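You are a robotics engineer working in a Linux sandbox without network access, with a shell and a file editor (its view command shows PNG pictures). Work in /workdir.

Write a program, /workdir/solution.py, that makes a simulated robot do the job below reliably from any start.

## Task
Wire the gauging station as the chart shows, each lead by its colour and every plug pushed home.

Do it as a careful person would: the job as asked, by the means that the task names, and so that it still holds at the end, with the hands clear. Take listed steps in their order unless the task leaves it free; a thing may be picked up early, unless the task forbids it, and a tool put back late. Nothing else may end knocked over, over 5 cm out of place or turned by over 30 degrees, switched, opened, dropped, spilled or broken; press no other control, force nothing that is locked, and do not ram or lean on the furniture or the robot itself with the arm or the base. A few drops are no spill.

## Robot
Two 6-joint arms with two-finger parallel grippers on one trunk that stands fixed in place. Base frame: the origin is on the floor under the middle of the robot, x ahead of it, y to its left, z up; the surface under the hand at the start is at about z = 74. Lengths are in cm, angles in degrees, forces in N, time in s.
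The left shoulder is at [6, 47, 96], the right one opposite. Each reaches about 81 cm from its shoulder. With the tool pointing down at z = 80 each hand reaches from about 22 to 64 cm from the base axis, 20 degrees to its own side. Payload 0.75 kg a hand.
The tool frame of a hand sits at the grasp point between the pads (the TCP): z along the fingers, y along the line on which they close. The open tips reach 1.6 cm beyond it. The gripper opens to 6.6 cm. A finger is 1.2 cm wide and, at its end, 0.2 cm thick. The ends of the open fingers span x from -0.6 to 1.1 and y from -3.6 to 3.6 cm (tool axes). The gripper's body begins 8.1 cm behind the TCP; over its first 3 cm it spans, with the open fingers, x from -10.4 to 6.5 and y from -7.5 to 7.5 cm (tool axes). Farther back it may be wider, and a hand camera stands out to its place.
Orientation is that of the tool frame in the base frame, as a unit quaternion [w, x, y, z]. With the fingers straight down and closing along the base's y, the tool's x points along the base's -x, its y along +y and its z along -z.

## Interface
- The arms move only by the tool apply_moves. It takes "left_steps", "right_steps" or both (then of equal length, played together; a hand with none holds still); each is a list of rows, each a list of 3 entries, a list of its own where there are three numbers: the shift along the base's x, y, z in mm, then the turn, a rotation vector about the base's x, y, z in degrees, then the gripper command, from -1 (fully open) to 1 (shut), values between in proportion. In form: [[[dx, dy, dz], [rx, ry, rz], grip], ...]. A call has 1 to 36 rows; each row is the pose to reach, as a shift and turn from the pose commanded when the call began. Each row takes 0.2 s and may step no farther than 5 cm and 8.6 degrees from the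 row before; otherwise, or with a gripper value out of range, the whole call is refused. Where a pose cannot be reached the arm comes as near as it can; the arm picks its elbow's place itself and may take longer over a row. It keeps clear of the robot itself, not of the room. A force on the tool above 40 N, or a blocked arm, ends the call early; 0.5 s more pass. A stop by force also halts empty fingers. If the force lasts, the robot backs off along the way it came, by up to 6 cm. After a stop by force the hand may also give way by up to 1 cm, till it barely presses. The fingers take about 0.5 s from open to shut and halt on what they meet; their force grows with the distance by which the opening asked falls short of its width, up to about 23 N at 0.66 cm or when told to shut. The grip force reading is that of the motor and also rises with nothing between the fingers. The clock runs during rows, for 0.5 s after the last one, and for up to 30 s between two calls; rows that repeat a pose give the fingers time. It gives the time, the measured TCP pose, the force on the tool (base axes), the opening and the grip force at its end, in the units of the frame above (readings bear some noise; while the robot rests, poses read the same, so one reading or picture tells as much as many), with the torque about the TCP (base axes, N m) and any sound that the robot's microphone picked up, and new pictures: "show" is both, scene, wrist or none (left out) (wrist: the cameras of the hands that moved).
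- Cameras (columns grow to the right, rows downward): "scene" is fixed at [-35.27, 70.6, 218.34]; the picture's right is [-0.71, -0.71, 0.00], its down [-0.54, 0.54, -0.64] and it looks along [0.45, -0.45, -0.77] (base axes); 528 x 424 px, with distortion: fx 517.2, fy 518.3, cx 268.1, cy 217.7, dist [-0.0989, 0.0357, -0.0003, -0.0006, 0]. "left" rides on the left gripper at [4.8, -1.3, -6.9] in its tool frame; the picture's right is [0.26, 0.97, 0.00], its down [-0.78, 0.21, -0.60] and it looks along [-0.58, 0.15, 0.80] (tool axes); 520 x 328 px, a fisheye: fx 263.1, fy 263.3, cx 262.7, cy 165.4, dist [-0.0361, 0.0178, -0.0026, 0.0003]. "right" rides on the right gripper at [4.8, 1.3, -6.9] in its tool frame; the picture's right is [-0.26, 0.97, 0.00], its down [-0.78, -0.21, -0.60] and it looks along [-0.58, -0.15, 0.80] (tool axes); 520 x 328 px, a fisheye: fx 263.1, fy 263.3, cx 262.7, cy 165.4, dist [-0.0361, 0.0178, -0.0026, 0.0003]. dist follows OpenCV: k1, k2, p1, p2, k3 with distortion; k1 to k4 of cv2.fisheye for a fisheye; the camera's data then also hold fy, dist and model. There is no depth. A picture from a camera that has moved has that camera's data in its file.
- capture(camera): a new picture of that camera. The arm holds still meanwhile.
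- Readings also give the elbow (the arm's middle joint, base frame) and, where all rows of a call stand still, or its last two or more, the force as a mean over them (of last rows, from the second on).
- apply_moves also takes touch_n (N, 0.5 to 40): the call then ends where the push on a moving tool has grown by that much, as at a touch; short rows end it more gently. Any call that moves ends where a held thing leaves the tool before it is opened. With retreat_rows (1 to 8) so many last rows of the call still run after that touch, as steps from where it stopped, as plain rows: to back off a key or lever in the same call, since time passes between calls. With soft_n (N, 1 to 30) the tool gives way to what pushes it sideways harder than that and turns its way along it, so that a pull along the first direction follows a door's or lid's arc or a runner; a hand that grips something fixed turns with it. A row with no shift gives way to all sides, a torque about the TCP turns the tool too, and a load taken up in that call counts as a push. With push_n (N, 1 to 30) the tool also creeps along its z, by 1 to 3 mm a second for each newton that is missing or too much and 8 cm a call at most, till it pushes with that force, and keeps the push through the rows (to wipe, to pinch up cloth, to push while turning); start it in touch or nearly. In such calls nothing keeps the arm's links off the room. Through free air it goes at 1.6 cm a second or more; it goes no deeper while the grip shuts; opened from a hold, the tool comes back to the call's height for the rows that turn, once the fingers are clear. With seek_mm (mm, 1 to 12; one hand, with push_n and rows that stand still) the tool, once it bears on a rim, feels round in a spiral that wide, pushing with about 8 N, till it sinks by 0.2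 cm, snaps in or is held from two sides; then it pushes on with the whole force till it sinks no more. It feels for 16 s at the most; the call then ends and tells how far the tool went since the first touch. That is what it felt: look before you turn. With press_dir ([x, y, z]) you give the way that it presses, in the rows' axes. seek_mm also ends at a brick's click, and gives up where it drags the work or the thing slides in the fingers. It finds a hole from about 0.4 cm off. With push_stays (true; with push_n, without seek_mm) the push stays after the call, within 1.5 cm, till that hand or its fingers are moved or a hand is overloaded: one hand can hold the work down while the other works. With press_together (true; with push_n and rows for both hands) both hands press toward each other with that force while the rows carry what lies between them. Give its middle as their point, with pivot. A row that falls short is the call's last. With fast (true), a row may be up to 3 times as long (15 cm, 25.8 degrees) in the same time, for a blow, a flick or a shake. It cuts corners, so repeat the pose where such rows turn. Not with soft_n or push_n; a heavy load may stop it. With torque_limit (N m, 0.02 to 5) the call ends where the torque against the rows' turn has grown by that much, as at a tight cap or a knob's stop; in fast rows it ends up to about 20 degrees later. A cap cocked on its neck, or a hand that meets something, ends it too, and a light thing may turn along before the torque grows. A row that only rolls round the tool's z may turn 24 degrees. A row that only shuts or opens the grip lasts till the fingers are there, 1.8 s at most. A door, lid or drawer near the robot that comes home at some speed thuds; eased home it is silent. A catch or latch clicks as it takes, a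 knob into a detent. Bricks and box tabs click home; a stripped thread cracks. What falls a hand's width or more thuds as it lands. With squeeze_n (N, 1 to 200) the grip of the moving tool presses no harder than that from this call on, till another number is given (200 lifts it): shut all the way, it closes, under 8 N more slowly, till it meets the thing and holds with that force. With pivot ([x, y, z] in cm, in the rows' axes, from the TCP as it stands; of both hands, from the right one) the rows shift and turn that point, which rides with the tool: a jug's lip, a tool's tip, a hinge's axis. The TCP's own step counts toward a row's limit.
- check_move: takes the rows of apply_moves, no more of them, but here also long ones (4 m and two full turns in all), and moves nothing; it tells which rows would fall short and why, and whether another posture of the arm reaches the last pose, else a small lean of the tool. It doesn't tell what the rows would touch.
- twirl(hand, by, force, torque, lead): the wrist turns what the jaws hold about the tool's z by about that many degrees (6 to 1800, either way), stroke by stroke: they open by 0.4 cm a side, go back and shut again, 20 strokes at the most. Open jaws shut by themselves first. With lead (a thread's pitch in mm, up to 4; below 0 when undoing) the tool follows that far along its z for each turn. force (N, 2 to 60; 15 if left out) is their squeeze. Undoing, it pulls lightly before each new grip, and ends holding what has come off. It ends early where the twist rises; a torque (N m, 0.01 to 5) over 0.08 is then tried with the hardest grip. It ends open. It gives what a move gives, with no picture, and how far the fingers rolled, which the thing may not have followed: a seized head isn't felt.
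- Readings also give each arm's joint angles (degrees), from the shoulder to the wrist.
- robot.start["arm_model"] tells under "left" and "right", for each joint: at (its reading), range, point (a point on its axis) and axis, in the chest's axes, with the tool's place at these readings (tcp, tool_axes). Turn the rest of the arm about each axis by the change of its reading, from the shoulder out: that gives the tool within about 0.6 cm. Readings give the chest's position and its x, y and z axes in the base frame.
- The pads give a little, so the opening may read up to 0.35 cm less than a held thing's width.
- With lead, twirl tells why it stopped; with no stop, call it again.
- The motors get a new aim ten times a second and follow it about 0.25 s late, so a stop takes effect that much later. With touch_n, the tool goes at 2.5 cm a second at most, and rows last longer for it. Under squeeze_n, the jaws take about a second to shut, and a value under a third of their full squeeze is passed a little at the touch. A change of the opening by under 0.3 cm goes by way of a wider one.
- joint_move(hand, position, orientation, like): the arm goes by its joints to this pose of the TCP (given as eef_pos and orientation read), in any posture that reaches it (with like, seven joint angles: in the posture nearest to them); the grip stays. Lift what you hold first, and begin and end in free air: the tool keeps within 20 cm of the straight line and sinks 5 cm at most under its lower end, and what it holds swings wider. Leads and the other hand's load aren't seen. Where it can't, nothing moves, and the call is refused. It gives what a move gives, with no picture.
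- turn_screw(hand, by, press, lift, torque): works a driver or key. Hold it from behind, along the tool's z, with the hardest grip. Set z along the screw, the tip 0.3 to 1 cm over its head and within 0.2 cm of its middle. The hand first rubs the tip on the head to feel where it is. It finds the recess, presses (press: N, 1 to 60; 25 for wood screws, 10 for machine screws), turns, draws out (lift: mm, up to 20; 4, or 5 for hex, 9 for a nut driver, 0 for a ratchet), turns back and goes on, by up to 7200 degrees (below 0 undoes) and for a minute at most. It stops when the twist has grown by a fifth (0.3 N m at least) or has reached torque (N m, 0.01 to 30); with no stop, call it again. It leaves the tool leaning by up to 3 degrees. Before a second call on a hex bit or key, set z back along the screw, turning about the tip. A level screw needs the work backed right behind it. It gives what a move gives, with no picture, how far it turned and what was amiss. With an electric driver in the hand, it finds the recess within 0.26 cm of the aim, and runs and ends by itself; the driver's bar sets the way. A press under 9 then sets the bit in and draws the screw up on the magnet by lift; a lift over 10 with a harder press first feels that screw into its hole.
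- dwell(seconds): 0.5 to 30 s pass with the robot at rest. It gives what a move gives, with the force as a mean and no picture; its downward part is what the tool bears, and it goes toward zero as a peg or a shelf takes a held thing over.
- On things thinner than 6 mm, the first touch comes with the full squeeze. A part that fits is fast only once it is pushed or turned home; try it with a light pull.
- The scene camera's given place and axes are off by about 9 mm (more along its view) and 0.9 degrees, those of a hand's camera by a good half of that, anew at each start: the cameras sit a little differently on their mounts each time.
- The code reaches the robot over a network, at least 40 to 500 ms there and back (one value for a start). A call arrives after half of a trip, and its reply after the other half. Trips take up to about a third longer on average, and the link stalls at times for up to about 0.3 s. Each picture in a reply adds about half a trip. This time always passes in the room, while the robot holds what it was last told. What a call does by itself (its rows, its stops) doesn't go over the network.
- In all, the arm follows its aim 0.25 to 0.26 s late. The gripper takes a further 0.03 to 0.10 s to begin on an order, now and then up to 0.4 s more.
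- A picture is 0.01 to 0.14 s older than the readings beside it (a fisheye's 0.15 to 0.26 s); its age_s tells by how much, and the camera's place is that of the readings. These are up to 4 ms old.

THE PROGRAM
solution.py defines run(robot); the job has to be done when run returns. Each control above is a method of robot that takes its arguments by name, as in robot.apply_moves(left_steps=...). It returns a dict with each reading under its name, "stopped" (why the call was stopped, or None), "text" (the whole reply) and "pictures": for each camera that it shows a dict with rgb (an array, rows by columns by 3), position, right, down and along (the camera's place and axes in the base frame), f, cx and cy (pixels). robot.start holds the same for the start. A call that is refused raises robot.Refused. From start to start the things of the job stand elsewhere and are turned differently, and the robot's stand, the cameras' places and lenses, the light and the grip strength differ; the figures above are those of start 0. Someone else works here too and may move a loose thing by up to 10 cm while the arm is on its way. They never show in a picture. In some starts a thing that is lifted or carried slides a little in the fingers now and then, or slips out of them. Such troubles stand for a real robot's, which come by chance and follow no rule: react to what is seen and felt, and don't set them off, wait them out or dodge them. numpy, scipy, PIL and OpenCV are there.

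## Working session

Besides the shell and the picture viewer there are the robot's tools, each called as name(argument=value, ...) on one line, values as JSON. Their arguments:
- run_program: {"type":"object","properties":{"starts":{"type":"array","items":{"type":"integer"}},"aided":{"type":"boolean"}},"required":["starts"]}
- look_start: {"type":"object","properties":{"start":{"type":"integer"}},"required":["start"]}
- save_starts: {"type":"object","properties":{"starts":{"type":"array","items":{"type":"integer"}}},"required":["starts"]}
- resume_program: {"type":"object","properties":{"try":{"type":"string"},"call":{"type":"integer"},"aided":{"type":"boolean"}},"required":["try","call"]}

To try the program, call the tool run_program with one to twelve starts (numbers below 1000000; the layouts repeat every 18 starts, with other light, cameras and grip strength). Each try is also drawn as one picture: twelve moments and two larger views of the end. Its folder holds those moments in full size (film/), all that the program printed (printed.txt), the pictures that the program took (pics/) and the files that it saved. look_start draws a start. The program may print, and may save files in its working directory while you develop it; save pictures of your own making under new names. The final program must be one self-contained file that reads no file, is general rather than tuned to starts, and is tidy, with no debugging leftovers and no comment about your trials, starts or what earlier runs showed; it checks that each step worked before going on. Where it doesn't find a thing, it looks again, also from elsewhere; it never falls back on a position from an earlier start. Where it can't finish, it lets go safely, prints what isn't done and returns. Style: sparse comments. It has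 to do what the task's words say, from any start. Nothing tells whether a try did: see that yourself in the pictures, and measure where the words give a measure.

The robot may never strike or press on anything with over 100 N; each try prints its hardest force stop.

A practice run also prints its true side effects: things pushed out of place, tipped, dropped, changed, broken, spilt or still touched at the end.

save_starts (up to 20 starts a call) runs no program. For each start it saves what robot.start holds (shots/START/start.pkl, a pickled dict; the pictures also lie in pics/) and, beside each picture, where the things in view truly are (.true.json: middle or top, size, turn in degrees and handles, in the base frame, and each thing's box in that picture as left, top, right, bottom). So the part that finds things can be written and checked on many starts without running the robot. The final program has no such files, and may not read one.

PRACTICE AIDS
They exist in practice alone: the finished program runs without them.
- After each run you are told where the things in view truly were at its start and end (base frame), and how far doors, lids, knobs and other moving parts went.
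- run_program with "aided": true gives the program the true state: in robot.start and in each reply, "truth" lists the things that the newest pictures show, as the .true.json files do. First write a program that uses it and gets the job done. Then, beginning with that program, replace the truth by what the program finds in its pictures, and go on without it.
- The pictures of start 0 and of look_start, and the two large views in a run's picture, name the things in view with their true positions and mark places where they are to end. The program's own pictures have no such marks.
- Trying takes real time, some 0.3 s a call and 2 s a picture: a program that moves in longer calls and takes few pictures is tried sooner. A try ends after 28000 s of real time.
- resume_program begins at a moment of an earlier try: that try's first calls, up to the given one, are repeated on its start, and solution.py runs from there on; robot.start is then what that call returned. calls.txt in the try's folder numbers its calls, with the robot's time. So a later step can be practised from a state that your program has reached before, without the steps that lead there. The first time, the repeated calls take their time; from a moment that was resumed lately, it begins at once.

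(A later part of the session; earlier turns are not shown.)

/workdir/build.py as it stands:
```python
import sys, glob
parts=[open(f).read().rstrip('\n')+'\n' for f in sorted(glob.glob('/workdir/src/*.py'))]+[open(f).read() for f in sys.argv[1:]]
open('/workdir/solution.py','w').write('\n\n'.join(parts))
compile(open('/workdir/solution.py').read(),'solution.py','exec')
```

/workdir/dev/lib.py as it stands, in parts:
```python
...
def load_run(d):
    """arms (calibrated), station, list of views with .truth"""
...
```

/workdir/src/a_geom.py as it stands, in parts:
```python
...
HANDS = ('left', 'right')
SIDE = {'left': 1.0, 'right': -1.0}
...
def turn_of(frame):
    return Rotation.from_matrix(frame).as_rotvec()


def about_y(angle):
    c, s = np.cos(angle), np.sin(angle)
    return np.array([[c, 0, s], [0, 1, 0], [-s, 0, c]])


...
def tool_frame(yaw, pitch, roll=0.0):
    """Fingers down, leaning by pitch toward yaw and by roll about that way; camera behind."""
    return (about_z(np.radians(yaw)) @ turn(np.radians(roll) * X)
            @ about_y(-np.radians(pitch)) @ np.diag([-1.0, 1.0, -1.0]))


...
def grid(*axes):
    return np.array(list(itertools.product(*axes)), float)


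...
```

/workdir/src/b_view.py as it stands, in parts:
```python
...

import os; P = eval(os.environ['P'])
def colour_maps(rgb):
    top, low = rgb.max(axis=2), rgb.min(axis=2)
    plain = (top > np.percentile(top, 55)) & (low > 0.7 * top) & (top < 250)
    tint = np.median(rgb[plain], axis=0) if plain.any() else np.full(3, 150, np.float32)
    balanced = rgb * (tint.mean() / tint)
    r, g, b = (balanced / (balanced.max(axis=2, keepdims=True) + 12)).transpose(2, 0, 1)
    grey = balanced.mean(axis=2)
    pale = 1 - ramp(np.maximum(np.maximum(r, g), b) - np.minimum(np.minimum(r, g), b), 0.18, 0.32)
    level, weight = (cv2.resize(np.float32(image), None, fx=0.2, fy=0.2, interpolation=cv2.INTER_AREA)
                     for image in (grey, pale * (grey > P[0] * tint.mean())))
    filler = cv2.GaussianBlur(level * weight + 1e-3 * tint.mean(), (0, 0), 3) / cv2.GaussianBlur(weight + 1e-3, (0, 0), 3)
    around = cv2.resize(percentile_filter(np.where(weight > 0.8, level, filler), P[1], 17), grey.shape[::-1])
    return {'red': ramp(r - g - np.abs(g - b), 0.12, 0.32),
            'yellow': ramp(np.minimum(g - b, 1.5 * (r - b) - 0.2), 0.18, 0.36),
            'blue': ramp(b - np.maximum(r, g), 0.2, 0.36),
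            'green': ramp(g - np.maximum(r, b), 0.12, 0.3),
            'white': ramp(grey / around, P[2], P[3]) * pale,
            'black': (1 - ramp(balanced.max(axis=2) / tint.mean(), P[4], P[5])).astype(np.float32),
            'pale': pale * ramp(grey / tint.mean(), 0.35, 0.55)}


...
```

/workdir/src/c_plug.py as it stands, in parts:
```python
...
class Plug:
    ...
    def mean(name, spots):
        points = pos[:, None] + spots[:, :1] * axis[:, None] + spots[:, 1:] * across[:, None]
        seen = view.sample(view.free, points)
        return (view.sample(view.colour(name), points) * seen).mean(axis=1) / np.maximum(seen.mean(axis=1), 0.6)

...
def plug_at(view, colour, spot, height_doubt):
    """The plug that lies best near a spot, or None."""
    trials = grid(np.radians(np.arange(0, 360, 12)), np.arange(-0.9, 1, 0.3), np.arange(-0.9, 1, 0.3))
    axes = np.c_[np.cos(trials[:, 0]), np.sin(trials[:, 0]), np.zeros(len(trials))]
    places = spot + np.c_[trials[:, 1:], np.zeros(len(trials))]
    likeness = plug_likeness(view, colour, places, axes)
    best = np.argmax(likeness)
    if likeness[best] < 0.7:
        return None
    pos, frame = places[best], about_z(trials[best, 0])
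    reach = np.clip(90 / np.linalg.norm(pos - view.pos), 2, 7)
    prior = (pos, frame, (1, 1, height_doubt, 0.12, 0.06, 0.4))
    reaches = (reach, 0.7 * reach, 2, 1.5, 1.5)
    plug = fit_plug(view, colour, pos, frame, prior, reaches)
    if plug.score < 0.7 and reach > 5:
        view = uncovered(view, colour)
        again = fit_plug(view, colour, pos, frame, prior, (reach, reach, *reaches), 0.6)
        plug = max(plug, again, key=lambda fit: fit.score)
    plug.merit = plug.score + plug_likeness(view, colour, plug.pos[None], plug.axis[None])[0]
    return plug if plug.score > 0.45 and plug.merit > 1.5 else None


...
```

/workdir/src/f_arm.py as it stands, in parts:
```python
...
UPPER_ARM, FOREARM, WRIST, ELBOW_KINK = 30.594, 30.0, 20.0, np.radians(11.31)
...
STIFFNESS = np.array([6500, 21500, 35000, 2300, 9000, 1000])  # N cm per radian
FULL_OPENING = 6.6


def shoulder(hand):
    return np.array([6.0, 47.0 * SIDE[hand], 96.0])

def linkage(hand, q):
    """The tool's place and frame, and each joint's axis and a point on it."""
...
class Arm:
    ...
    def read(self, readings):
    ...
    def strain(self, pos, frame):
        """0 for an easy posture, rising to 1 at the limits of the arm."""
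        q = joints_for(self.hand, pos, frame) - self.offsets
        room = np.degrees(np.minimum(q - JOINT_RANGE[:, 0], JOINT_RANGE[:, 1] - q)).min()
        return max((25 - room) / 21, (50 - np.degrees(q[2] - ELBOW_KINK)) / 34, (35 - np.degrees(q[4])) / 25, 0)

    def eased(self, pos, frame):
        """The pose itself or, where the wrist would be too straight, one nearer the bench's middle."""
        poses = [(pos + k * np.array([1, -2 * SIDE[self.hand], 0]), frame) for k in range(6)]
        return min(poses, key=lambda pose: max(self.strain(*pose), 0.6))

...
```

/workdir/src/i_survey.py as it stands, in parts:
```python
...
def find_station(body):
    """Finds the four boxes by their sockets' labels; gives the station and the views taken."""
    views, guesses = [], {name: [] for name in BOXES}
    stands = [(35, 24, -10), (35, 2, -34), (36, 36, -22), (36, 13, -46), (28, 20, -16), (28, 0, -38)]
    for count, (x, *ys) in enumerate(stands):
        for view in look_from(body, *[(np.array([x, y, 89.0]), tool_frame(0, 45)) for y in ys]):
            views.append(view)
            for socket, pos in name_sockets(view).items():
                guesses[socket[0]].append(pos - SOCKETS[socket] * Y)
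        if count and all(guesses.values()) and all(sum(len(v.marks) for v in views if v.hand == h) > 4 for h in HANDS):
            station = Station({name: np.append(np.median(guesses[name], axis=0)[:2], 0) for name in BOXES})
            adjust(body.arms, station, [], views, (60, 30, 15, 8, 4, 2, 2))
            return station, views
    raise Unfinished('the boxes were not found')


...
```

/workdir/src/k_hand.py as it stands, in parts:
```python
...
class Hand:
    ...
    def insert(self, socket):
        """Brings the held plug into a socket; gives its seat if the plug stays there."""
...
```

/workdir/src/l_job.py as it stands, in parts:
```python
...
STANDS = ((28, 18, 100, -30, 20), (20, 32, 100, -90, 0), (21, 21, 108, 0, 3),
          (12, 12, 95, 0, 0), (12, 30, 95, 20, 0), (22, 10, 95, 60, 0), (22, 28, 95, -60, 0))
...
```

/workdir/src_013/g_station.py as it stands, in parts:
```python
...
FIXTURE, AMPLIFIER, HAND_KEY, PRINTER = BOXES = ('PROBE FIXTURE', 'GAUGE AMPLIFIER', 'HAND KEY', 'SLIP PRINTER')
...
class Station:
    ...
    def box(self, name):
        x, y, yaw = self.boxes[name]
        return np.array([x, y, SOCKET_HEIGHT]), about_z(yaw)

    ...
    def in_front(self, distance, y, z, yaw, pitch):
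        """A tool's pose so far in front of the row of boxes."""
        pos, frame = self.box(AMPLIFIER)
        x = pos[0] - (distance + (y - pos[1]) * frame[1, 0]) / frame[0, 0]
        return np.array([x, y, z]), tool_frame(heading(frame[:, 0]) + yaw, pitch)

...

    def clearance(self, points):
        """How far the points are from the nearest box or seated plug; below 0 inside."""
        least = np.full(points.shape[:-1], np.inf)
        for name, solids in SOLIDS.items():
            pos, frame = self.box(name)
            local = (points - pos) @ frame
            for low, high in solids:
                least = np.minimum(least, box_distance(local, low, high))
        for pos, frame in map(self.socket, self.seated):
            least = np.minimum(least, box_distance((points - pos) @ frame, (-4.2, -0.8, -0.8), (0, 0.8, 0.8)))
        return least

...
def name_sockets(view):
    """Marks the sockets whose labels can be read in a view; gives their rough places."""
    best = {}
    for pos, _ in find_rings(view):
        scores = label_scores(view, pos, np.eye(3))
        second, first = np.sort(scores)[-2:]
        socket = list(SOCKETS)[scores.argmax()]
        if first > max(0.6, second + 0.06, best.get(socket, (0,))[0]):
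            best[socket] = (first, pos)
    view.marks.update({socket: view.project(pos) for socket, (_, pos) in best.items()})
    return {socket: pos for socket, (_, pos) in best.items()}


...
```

View /workdir/v/a.png

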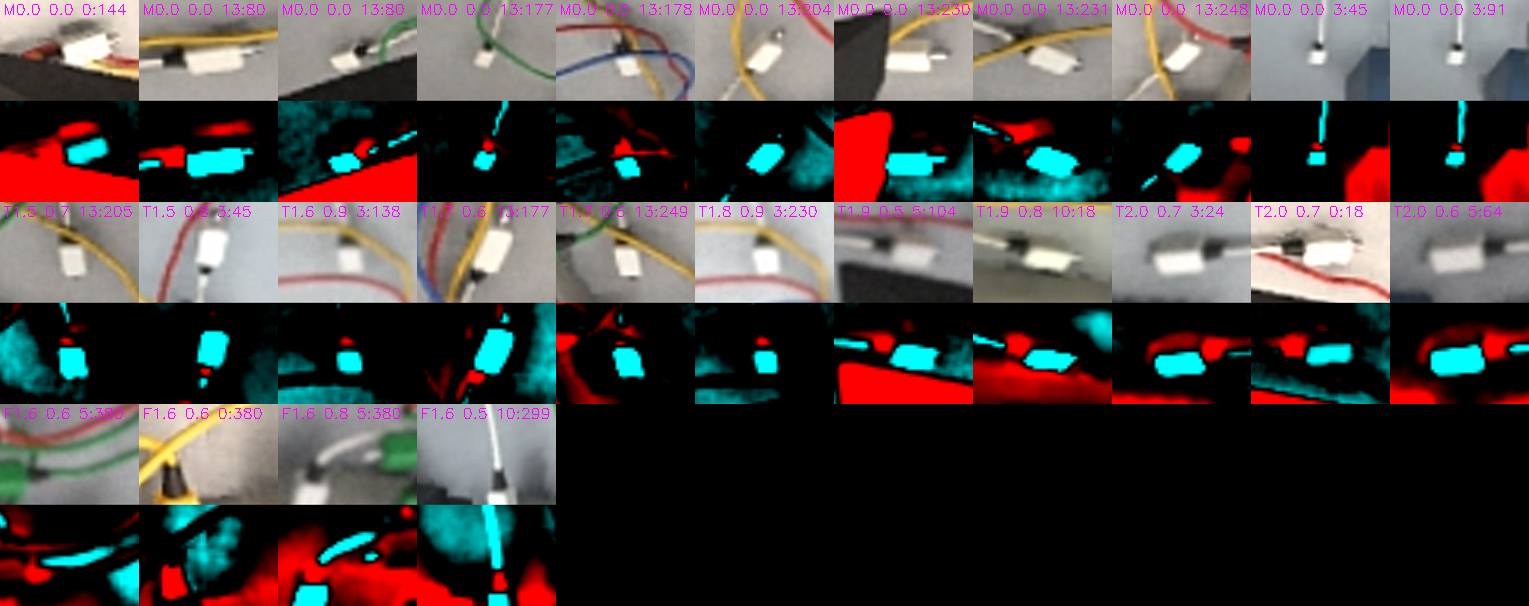

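```bash
cd /workdir && export OMP_NUM_THREADS=1; python3 - <<'EOF'
p='src/b_view.py'; s=open(p).read()
s=s.replace("import os; P = eval(os.environ['P'])\n","")
for k,v in enumerate((0.6,68,1.01,1.11,0.47,0.74)): s=s.replace(f'P[{k}]',str(v))
a=s.index("    level, weight = "); b=s.index("    return {'red'")
s=s[:a]+"    around = local_level(grey, pale * (grey > 0.6 * tint.mean()), tint.mean())\n"+s[b:]
s=s.replace('''def colour_maps(rgb):''','''def local_level(grey, plain, usual):
    """How bright the plain surface around each pixel is."""
    level, weight = (cv2.resize(np.float32(image), None, fx=0.2, fy=0.2, interpolation=cv2.INTER_AREA)
                     for image in (grey, plain))
    filler = cv2.GaussianBlur(level * weight + 1e-3 * usual, (0, 0), 3) / cv2.GaussianBlur(weight + 1e-3, (0, 0), 3)
    return cv2.resize(percentile_filter(np.where(weight > 0.8, level, filler), 68, 17), grey.shape[::-1])


def colour_maps(rgb):''')
open(p,'w').write(s)

p='src/c_plug.py'; s=open(p).read()
s=s.replace("return plug if plug.score > 0.45 and plug.merit > 1.5 else None","return plug if plug.score > 0.35 and plug.merit > 1.45 else None")
open(p,'w').write(s)

p='src/f_arm.py'; s=open(p).read()
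s=s.replace('''FULL_OPENING = 6.6
''','''FULL_OPENING = 6.6
TRUNK_FRONT, TRUNK_TOP = 17.5, 92
HAND_CORNERS = np.r_[grid((-3, 3), (-7.6, 7.6), (-7.2, -10.2)), grid((6.8,), (-3.4, 3.4), (-6.3, -11)),
                     grid((-11.2,), (-2.6, 2.6), (-9.3, -13.5)), [(0, 0, 1.6)]]
''')
s=s.replace('''        return max((25 - room) / 21, (50 - np.degrees(q[2] - ELBOW_KINK)) / 34, (35 - np.degrees(q[4])) / 25, 0)
''','''        pos, frame = linkage(self.hand, q)[:2]
        corners = pos + HAND_CORNERS @ frame.T
        gap = np.maximum(corners[:, 0] - TRUNK_FRONT, corners[:, 2] - TRUNK_TOP).min()
        return max((25 - room) / 21, (50 - np.degrees(q[2] - ELBOW_KINK)) / 34, (35 - np.degrees(q[4])) / 25, 1 - gap / 2, 0)
''')
s=s.replace('''        """The pose itself or, where the wrist would be too straight, one nearer the bench's middle."""
        poses = [(pos + k * np.array([1, -2 * SIDE[self.hand], 0]), frame) for k in range(6)]
''','''        """The pose itself or, where the wrist would be too straight, one that points farther down."""
        poses = [(pos, frame @ about_y(angle)) for angle in np.radians(range(0, 26, 5))]
''')
open(p,'w').write(s)

p='src/g_station.py'; s=open(p).read()
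s=s.replace('''    def clearance(self, points):''','''    def along(self, points):
        """How far along the row, to the left."""
        pos, frame = self.box(AMPLIFIER)
        return (points - pos) @ frame[:, 1]

    def clearance(self, points):''')
s=s.replace("        if first > max(0.6, second + 0.06, best.get(socket, (0,))[0]):","        if first > max(second + 0.06, min(0.6, 0.32 + 0.5 * second), 0.47, best.get(socket, (0,))[0]):")
open(p,'w').write(s)

p='src/i_survey.py'; s=open(p).read()
s=s.replace("(36, 36, -22), (36, 13, -46), (28, 20, -16), (28, 0, -38)]","(37, 13, -47), (36, 36, -22), (30, 20, -16), (31, 0, -41)]")
open(p,'w').write(s)
EOF
python3 dev/d8.py; python3 - <<'EOF'
import sys; sys.path.insert(0,'dev')
from lib import *
arms,st,V=load_run('runs/019_start0')
for a in arms.values(): a.offsets=np.zeros(6)
def show(h,p):
    e=arms[h].eased(*p); return '%.1f>%.1f(%d)'%(arms[h].strain(*p),arms[h].strain(*e),np.degrees(np.linalg.norm(turn_of(e[1]@p[1].T))))
print([show(h,(np.array([x,y,89.]),tool_frame(0,45))) for x,*ys in [(35, 24, -10), (35, 2, -34),(37, 13, -47), (36, 36, -22), (30, 20, -16), (31, 0, -41)] for h,y in zip(HANDS,ys)])
for X0,Y0 in ((46.3,-7),(46.3,-17),(56.3,-7),(56.3,-17.5)):
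    st.boxes[AMPLIFIER]=np.array([X0,Y0,0]); o=[]
    for distance, spread, z, yaw, pitch in STANDS:
        for h in HANDS:
            pos,f=st.in_front(distance, Y0+2 + SIDE[h] * spread, z, SIDE[h] * yaw, pitch); pos[0]=max(pos[0],22); o.append(show(h,(pos,f)))
    for yaw, *ys in ((55, 11, -36), (-55, 26, -14)): o+=[show(h,st.in_front(16, y, 88, yaw, 25)) for h,y in zip(HANDS,ys)]
    for distance, left, right, pitch in ((20, 8, -22, 54), (16, 20, -10, 58), (26, 2, -32, 52), (16, 12, -26, 44)): o+=[show(h,st.in_front(distance, y, 106, -0.9 * (y - Y0), pitch)) for h,y in zip(HANDS,(left,right))]
    print(X0,Y0,' '.join(f'{k}:{s}' for k,s in enumerate(o) if float(s[:3])>0.6))
EOF
```

```text
T 94 [1.53 1.77 2.01 2.2 ] >1.9: 79 M 19 F 7 [1.62 1.62 1.58 1.56 1.55 1.5  1.45]
['0.0>0.0(0)', '0.0>0.0(0)', '0.0>0.0(0)', '0.3>0.3(0)', '0.0>0.0(0)', '1.4>0.4(20)', '0.4>0.4(0)', '0.0>0.0(0)', '1.0>0.5(5)', '1.0>0.5(5)', '0.5>0.5(0)', '0.6>0.5(14)']
46.3 -7 
46.3 -17 6:1.3>1.3(0)
56.3 -7 
56.3 -17.5 4:0.8>0.8(0) 6:1.5>1.5(0) 10:1.5>0.5(24) 20:0.8>0.5(5)
```

```bash
cd /workdir && wc -l src/*.py dev/hook3.py build.py && cat src/a_geom.py src/b_view.py
```

```text
   75 src/a_geom.py
  121 src/b_view.py
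  210 src/c_plug.py
   67 src/d_socket.py
   56 src/e_finger.py
  212 src/f_arm.py
  197 src/g_station.py
   88 src/h_chart.py
   89 src/i_survey.py
  154 src/j_plan.py
  200 src/k_hand.py
  159 src/l_job.py
   20 src/m_run.py
   56 dev/hook3.py
    4 build.py
 1708 total
"""Wires the gauging station: reads the chart, then plugs in both ends of each lead.

Lengths are in cm. A frame is a rotation matrix whose columns are its axes.
"""
import copy
import functools
import itertools
import re

import cv2
import numpy as np
from PIL import Image, ImageDraw, ImageFont
from scipy.ndimage import percentile_filter
from scipy.optimize import linear_sum_assignment
from scipy.spatial.transform import Rotation

BENCH = 74.0
HANDS = ('left', 'right')
SIDE = {'left': 1.0, 'right': -1.0}
X, Y, Z = np.eye(3)


# Geometry

def unit(v):
    return v / np.maximum(np.linalg.norm(v, axis=-1, keepdims=True), 1e-9)


def turn(vector):
    return cv2.Rodrigues(np.asarray(vector, float))[0]


def turn_of(frame):
    return Rotation.from_matrix(frame).as_rotvec()


def about_y(angle):
    c, s = np.cos(angle), np.sin(angle)
    return np.array([[c, 0, s], [0, 1, 0], [-s, 0, c]])


def about_z(angle):
    c, s = np.cos(angle), np.sin(angle)
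    return np.array([[c, -s, 0], [s, c, 0], [0, 0, 1]])


def heading(vector):
    return float(np.degrees(np.arctan2(vector[1], vector[0])))


def tool_frame(yaw, pitch, roll=0.0):
    """Fingers down, leaning by pitch toward yaw and by roll about that way; camera behind."""
    return (about_z(np.radians(yaw)) @ turn(np.radians(roll) * X)
            @ about_y(-np.radians(pitch)) @ np.diag([-1.0, 1.0, -1.0]))


def near(first, second, distance, angle):
    """Whether two poses are within a distance and an angle of each other."""
    swing = np.degrees(np.linalg.norm(turn_of(first[1] @ second[1].T)))
    return np.linalg.norm(first[0] - second[0]) < distance and swing < angle


def grid(*axes):
    return np.array(list(itertools.product(*axes)), float)


def box_distance(points, low, high):
    beyond = np.maximum(points - high, low - points)
    return np.linalg.norm(np.maximum(beyond, 0), axis=-1) + np.minimum(beyond.max(axis=-1), 0)


def ramp(value, low, high):
    return np.clip((value - low) / (high - low), 0, 1)


# Pictures

class View:
    """A picture of a hand's fisheye camera, with the camera's pose."""

    def __init__(self, picture):
        self.rgb = picture['rgb'].astype(np.float32)
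        self.pos = np.array(picture['position'], float)
        u, _, vt = np.linalg.svd(np.array([picture[k] for k in ('right', 'down', 'along')], float).T)
        self.frame = u @ vt
        self.focal = np.array([picture['f'], picture['fy']])
        self.centre = np.array([picture['cx'], picture['cy']])
        self.lens = np.append(np.asarray(picture['dist'], float)[3::-1], 1.0)
        self.grey = self.rgb.mean(axis=2)
        self.smooth = cv2.GaussianBlur(self.rgb, (0, 0), 0.6)
        rows, cols = np.indices(self.grey.shape)
        self.round = np.float32(np.linalg.norm((np.dstack([cols, rows]) - self.centre) / self.focal, axis=2) < 0.95)
        self.free = self.round
        self.maps = {}

    def placed(self, pos, frame):
        view = copy.copy(self)
        view.pos, view.frame = pos, frame
        return view

    def project(self, points):
        q = (points - self.pos) @ self.frame
        radius = np.maximum(np.hypot(q[..., 0], q[..., 1]), 1e-9)
        angle = np.minimum(np.arctan2(radius, q[..., 2]), 1.8)
        scale = angle * np.polyval(self.lens, angle ** 2) / radius
        return q[..., :2] * scale[..., None] * self.focal + self.centre

    def rays(self, pixels):
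        flat = (np.asarray(pixels, float) - self.centre) / self.focal
        radius = angle = np.linalg.norm(flat, axis=-1, keepdims=True)
        for _ in range(5):
            angle = radius / np.polyval(self.lens, angle ** 2)
        return np.concatenate([unit(flat) * np.sin(angle), np.cos(angle)], -1) @ self.frame.T

    def sample(self, image, points):
        return pick(image, self.project(points))

    def colour(self, name):
        """How much each pixel looks like a lead's colour, or like 'black' rubber (0 to 1)."""
        if not self.maps:
            self.maps.update(colour_maps(self.smooth))
        return self.maps[name]


def pick(image, pixels):
    """Bilinear samples of an image; 0 outside it."""
    flat = np.asarray(pixels, np.float32).reshape(-1, 2)
    padded = np.pad(flat, ((0, -len(flat) % 256), (0, 0))).reshape(-1, 256, 2)
    values = cv2.remap(image, padded, None, cv2.INTER_LINEAR)
    return values.reshape(-1, *image.shape[2:])[:len(flat)].reshape(*pixels.shape[:-1], *image.shape[2:])


def local_level(grey, plain, usual):
    """How bright the plain surface around each pixel is."""
    level, weight = (cv2.resize(np.float32(image), None, fx=0.2, fy=0.2, interpolation=cv2.INTER_AREA)
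                     for image in (grey, plain))
    filler = cv2.GaussianBlur(level * weight + 1e-3 * usual, (0, 0), 3) / cv2.GaussianBlur(weight + 1e-3, (0, 0), 3)
    return cv2.resize(percentile_filter(np.where(weight > 0.8, level, filler), 68, 17), grey.shape[::-1])


def colour_maps(rgb):
    top, low = rgb.max(axis=2), rgb.min(axis=2)
    plain = (top > np.percentile(top, 55)) & (low > 0.7 * top) & (top < 250)
    tint = np.median(rgb[plain], axis=0) if plain.any() else np.full(3, 150, np.float32)
    balanced = rgb * (tint.mean() / tint)
    r, g, b = (balanced / (balanced.max(axis=2, keepdims=True) + 12)).transpose(2, 0, 1)
    grey = balanced.mean(axis=2)
    pale = 1 - ramp(np.maximum(np.maximum(r, g), b) - np.minimum(np.minimum(r, g), b), 0.18, 0.32)
    around = local_level(grey, pale * (grey > 0.6 * tint.mean()), tint.mean())
    return {'red': ramp(r - g - np.abs(g - b), 0.12, 0.32),
            'yellow': ramp(np.minimum(g - b, 1.5 * (r - b) - 0.2), 0.18, 0.36),
            'blue': ramp(b - np.maximum(r, g), 0.2, 0.36),
            'green': ramp(g - np.maximum(r, b), 0.12, 0.3),
            'white': ramp(grey / around, 1.01, 1.11) * pale,
            'black': (1 - ramp(balanced.max(axis=2) / tint.mean(), 0.47, 0.74)).astype(np.float32),
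            'pale': pale * ramp(grey / tint.mean(), 0.35, 0.55)}


def peaks(score, radius, least):
    """Rows and columns of a map's local maxima, best first."""
    wide = cv2.dilate(score, np.ones((2 * radius + 1,) * 2, np.uint8))
    found = []
    for spot in sorted(np.argwhere((score >= wide) & (score > least)), key=lambda s: -score[tuple(s)]):
        if all(np.abs(spot - other).max() > radius for other in found):
            found.append(spot)
    return found


def edge_offsets(profile, offsets, weight):
    """Where each row of edge strengths peaks, to a fraction of a step, and how strongly."""
    best = np.clip(np.argmax(profile * weight, axis=1), 1, len(offsets) - 2)
    rows = np.arange(len(profile))
    a, b, c = (profile[rows, best + k] for k in (-1, 0, 1))
    shift = np.clip(0.5 * (a - c) / np.minimum(a - 2 * b + c, -1e-6), -1, 1)
    return offsets[best] + shift * (offsets[1] - offsets[0]), b


def pose_step(view, pos, frame, model, normals, gaps, weights, prior):
    """One robust Gauss-Newton step that moves a model's outline onto the edges found.

    prior is (pos, frame, spread): the expected pose and its spread, in that frame's axes.
    """
    pos0, frame0, spread = prior
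    arms = model @ frame.T
    pixels = view.project(pos + arms)
    moves = [np.broadcast_to(a, arms.shape) for a in frame0.T] + [np.cross(a, arms) for a in frame0.T]
    jac = np.array([((view.project(pos + arms + 1e-3 * m) - pixels) * normals).sum(1) for m in moves]).T / 1e-3
    away = np.r_[pos - pos0, turn_of(frame @ frame0.T)].reshape(2, 3) @ frame0
    stiff = 1 / np.asarray(spread) ** 2
    step = np.zeros(6)
    for width in (2.5, 1.2, 0.7):
        w = weights / (1 + ((gaps - jac @ step) / width) ** 2)
        step = np.linalg.solve(jac.T * w @ jac + np.diag(stiff), jac.T * w @ gaps - stiff * away.ravel())
    return pos + frame0 @ step[:3], turn(frame0 @ step[3:]) @ frame, gaps - jac @ step
```

```bash
cd /workdir && cat src/c_plug.py
```

```text
# Plugs. A plug's frame sits in the middle of its body, with x along the pin.

COLOURS = ('red', 'yellow', 'blue', 'green', 'white')
BODY_HALF = np.array([1.4, 0.75, 0.75])
PIN_TIP = 2.2
LYING = BENCH + BODY_HALF[2]


def circle(x, radius, count=24):
    angles = np.arange(count) * 2 * np.pi / count
    return np.c_[np.full(count, x), radius * np.cos(angles), radius * np.sin(angles)]


def rounded_box(half, radius):
    ball = unit(grid(*[np.linspace(0, 1, 4)] * 3)[1:])
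    return ((half - radius + radius * ball) * grid(*[(-1, 1)] * 3)[:, None]).reshape(-1, 3)


BODY = rounded_box(BODY_HALF, 0.35)
BOOT = np.r_[circle(-1.4, 0.48), circle(-2.62, 0.3)]
CORD = np.r_[circle(-2.62, 0.26), circle(-3.6, 0.36)]


class Plug:
    def __init__(self, colour, pos, frame, score=0.0):
        self.colour, self.pos, self.frame = colour, pos, frame
        self.score = self.merit = score

    @property
    def axis(self):
        return self.frame[:, 0]

    @property
    def ahead(self):
        return unit(self.axis * [1, 1, 0])

    def shifted(self, distance):
        return Plug(self.colour, self.pos + distance * self.ahead, self.frame)

    def carried(self, pos, frame):
        """A plug that is given in a tool's frame, with the tool at this pose."""
        return Plug(self.colour, pos + frame @ self.pos, frame @ self.frame)


def outline(view, pos, frame, cloud):
    """The silhouette of a convex cloud: model points on it, their pixels and outward normals, the polygon."""
    pixels = view.project(pos + cloud @ frame.T)
    order = cv2.convexHull(pixels.astype(np.float32), returnPoints=False).ravel()
    order = np.append(order, order[0])
    sides = np.diff(pixels[order], axis=0)
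    run = np.r_[0, np.cumsum(np.linalg.norm(sides, axis=1))]
    stops = np.linspace(0, run[-1], int(np.clip(run[-1] / 1.5, 16, 110)), endpoint=False)
    model = np.array([np.interp(stops, run, cloud[order, k]) for k in range(3)]).T
    along = unit(sides[np.searchsorted(run, stops, side='right') - 1])
    return model, view.project(pos + model @ frame.T), along[:, ::-1] * [1, -1], pixels[order]


def inside(polygon, pixels, margin=0.0):
    normals = unit(np.diff(polygon, axis=0))[:, ::-1] * [1, -1]
    return (pixels @ normals.T - (polygon[:-1] * normals).sum(1)).max(axis=1) < margin


def plug_outline(view, pos, frame):
    """The visible contour of body and boot, and which of its points belong to the boot."""
    body, boot, cord = (outline(view, pos, frame, cloud) for cloud in (BODY, BOOT, CORD))
    from_behind = (view.pos - pos) @ frame[:, 0] < -BODY_HALF[0] - 1.0
    keep_body = ~inside(boot[3], body[1], 1.0)
    keep_boot = ~inside(cord[3], boot[1], 0.5) & (from_behind | ~inside(body[3], boot[1], 1.0))
    model, pixels, normals = (np.r_[body[k][keep_body], boot[k][keep_boot]] for k in range(3))
    return model, pixels, normals, np.arange(len(model)) >= keep_body.sum()


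def fit_plug(view, colour, pos, frame, prior, reaches, least_seen=1.0):
    """Refines a plug's pose on the edges of its body and boot; the score is the share that fits."""
    own = view.colour('pale' if colour == 'white' else colour)
    for reach in reaches:
        model, pixels, normals, on_boot = plug_outline(view, pos, frame)
        offsets = np.linspace(-reach - 0.5, reach + 0.5, int(4 * reach) + 3)
        line = pixels[:, None] + normals[:, None] * offsets[:, None]
        inner, outer = line - 0.9 * normals[:, None], line + 0.9 * normals[:, None]
        strength = np.linalg.norm(pick(view.smooth, outer) - pick(view.smooth, inner), axis=2)
        deep, far = line - 1.8 * normals[:, None], line + 1.8 * normals[:, None]
        body = pick(own, deep) * (1 if colour == 'white' else 1 - 0.8 * pick(own, far))
        boot = pick(view.colour('black'), deep) * (pick(view.grey, outer) > pick(view.grey, inner))
        belongs = np.where(on_boot[:, None], boot, body) + 0.02
        gaps, found = edge_offsets(strength, offsets, belongs * np.exp(-0.5 * (offsets / reach) ** 2))
        right_side = belongs[np.arange(len(gaps)), np.abs(offsets - gaps[:, None]).argmin(1)]
        seen = pick(view.free, pixels) > 0.99
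        weights = ramp(found, 6, 40) * ramp(right_side, 0.1, 0.5) * seen
        pos, frame, misses = pose_step(view, pos, frame, model, normals, gaps, 2 * weights, prior)
    fits = (np.abs(misses) < 1.0) * ramp(weights, 0.05, 0.3)
    return Plug(colour, pos, frame, float(fits.mean() / max(seen.mean(), least_seen)))


def plug_likeness(view, colour, pos, axis):
    """How well plugs at these places and with these axes explain the picture's colours."""
    across = unit(np.cross(axis, pos - view.pos))

    def mean(name, spots):
        points = pos[:, None] + spots[:, :1] * axis[:, None] + spots[:, 1:] * across[:, None]
        seen = view.sample(view.free, points)
        return (view.sample(view.colour(name), points) * seen).mean(axis=1) / np.maximum(seen.mean(axis=1), 0.6)

    boot = grid((-2.3, -2.0), (-0.12, 0.12))
    return (mean(colour, grid((-0.9, -0.45, 0, 0.45, 0.9), (-0.45, 0, 0.45)))
            - 0.7 * mean(colour, grid((-0.8, 0, 0.8), (-1.35, 1.35)))
            - 0.3 * mean(colour, grid((2.4,), (-0.4, 0, 0.4)))
            + 0.6 * mean('black', boot) - 0.3 * mean(colour, boot)
            - 0.4 * mean('black', grid((-2.4, -2.1), (-0.95, 0.95)))
            + 0.25 * mean(colour, grid((-3.3, -3.0), (0,))))


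def uncovered(view, colour):
    """The view without what the other leads cover."""
    others = np.max([view.colour(other) for other in COLOURS if other != colour], axis=0).astype(np.float32)
    view = copy.copy(view)
    view.free = view.free * (cv2.dilate(others, np.ones((5, 5), np.uint8)) < 0.8)
    return view


def plug_at(view, colour, spot, height_doubt):
    """The plug that lies best near a spot, or None."""
    trials = grid(np.radians(np.arange(0, 360, 12)), np.arange(-0.9, 1, 0.3), np.arange(-0.9, 1, 0.3))
    axes = np.c_[np.cos(trials[:, 0]), np.sin(trials[:, 0]), np.zeros(len(trials))]
    places = spot + np.c_[trials[:, 1:], np.zeros(len(trials))]
    likeness = plug_likeness(view, colour, places, axes)
    best = np.argmax(likeness)
    if likeness[best] < 0.7:
        return None
    pos, frame = places[best], about_z(trials[best, 0])
    reach = np.clip(90 / np.linalg.norm(pos - view.pos), 2, 7)
    prior = (pos, frame, (1, 1, height_doubt, 0.12, 0.06, 0.4))
    reaches = (reach, 0.7 * reach, 2, 1.5, 1.5)
    plug = fit_plug(view, colour, pos, frame, prior, reaches)
    if plug.score < 0.7 and reach > 5:
        view = uncovered(view, colour)
        again = fit_plug(view, colour, pos, frame, prior, (reach, reach, *reaches), 0.6)
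        plug = max(plug, again, key=lambda fit: fit.score)
    plug.merit = plug.score + plug_likeness(view, colour, plug.pos[None], plug.axis[None])[0]
    return plug if plug.score > 0.35 and plug.merit > 1.45 else None


def find_plugs(view, colours, on_bench, height_doubt=0.3):
    """The plugs of these colours that lie on the bench, best first."""
    xs, ys = np.arange(12, 70, 0.2), view.pos[1] + np.arange(-45, 45, 0.2)
    plane = np.stack(np.broadcast_arrays(xs[:, None], ys, LYING), -1)
    pixels = view.project(plane)
    allowed = (np.linalg.norm(plane - view.pos, axis=2) < 3.2 * (view.pos[2] - LYING)) & on_bench(plane)
    allowed &= cv2.dilate(pick(view.colour('black') * view.free, pixels), np.ones((25, 25), np.uint8)) > 0.3
    plugs = []
    for colour in colours:
        top = pick(view.colour(colour) * view.free, pixels)
        blobs = (cv2.GaussianBlur(top, (0, 0), 2.3) - cv2.blur(top, (35, 35))) * allowed
        plugs += [plug_at(view, colour, plane[tuple(spot)], height_doubt) for spot in peaks(blobs, 6, 0.36)[:15]]
    plugs = sorted(filter(None, plugs), key=lambda p: -p.merit)
    return [p for k, p in enumerate(plugs) if all(np.linalg.norm(p.pos - q.pos) > 1.3 for q in plugs[:k])]


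def refit_plug(view, expected, along, up, spread):
    """A plug near its expected pose, looked for at these shifts along and above its axis."""
    fits = []
    for tilt in np.radians([0, -15, 15]):
        frame = expected.frame @ about_y(tilt)
        places = expected.pos + grid(along, (0,), up) @ frame.T
        likeness = plug_likeness(view, expected.colour, places, np.tile(frame[:, 0], (len(places), 1)))
        pos = places[np.argmax(likeness - 0.2 * np.linalg.norm(places - expected.pos, axis=1))]
        prior = (expected.pos, expected.frame, spread)
        fits.append(fit_plug(view, expected.colour, pos, frame, prior, (8, 6, 4, 2, 1.5, 1.5)))
    return max(fits, key=lambda plug: plug.score)


def crossing(view, plug):
    """The stretch of a plug's axis beside which another lead seems to pass over it, or None."""
    lines = grid(np.arange(-2.7, 2.8, 0.15), np.radians(np.arange(-70, 71, 10)))
    middles = plug.pos + Z + lines[:, :1] * plug.ahead
    along = np.cos(lines[:, 1:]) * np.cross(Z, plug.ahead) + np.sin(lines[:, 1:]) * plug.ahead
    run = np.linspace(-1.5, 1.5, 13)
    points = middles[:, None] + run[:, None] * along[:, None]
    beside = 0.7 * np.cross(along, Z)[:, None]
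    seen = view.sample(view.free, points) > 0.99
    scores = np.zeros(len(lines))
    for colour in set(COLOURS) - {plug.colour}:
        on, before, behind = (view.sample(view.colour(colour), points + k * beside) for k in (0, 1, -1))
        ridge = (on - 0.5 * (before + behind)) * seen
        shares = [ridge[:, part].sum(1) / np.maximum(seen[:, part].sum(1), least)
                  for part, least in ((np.abs(run) < 0.6, 3), (np.abs(run) < 2, 9))]
        telling = lines[:, 0] < 0.7 if colour == 'white' else 1
        scores = np.maximum(scores, np.minimum(*shares) * telling)
    place, angle = lines[scores > scores.max() - 0.05].mean(axis=0)
    return place + 1.4 * abs(np.tan(angle)) * np.array([-1, 1]) if scores.max() > 0.55 else None


def lead_spots(view, colour, on_bench):
    """Places where a lead lies free on the bench, each as the pose of a plug in line with it."""
    step = 0.15
    xs, ys = np.arange(12, 70, step), view.pos[1] + np.arange(-35, 35, step)
    plane = np.stack(np.broadcast_arrays(xs[:, None], ys, BENCH + 0.25), -1)
    pixels = view.project(plane)
    allowed = (np.linalg.norm(plane - view.pos, axis=2) < 2.2 * (view.pos[2] - BENCH)) & on_bench(plane)
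    maps = {name: pick(view.colour(name) * view.free, pixels).astype(np.float32) for name in COLOURS}
    own, others = maps.pop(colour), np.max(list(maps.values()), axis=0)
    offsets = np.stack(np.meshgrid(*[np.arange(-16, 17) * step] * 2, indexing='ij'), -1)
    angles, scores = np.radians(np.arange(0, 180, 12)), []
    for angle in angles:
        along, across = np.abs(offsets @ about_z(angle)[:2, :2]).transpose(2, 0, 1)
        middle, flanks = ((along < 2) & part for part in (across < 0.16, np.abs(across - 0.9) < 0.3))
        middle, flanks = (np.float32(part / part.sum()) for part in (middle, flanks))
        scores.append(cv2.filter2D(own, -1, middle - 2 * flanks) - cv2.filter2D(others, -1, middle + 2 * flanks))
    return [Plug(colour, np.append(plane[row, col, :2], LYING), about_z(angles[np.argmax([s[row, col] for s in scores])]))
            for row, col in peaks(np.max(scores, axis=0) * allowed, 4, 0.55)]
```

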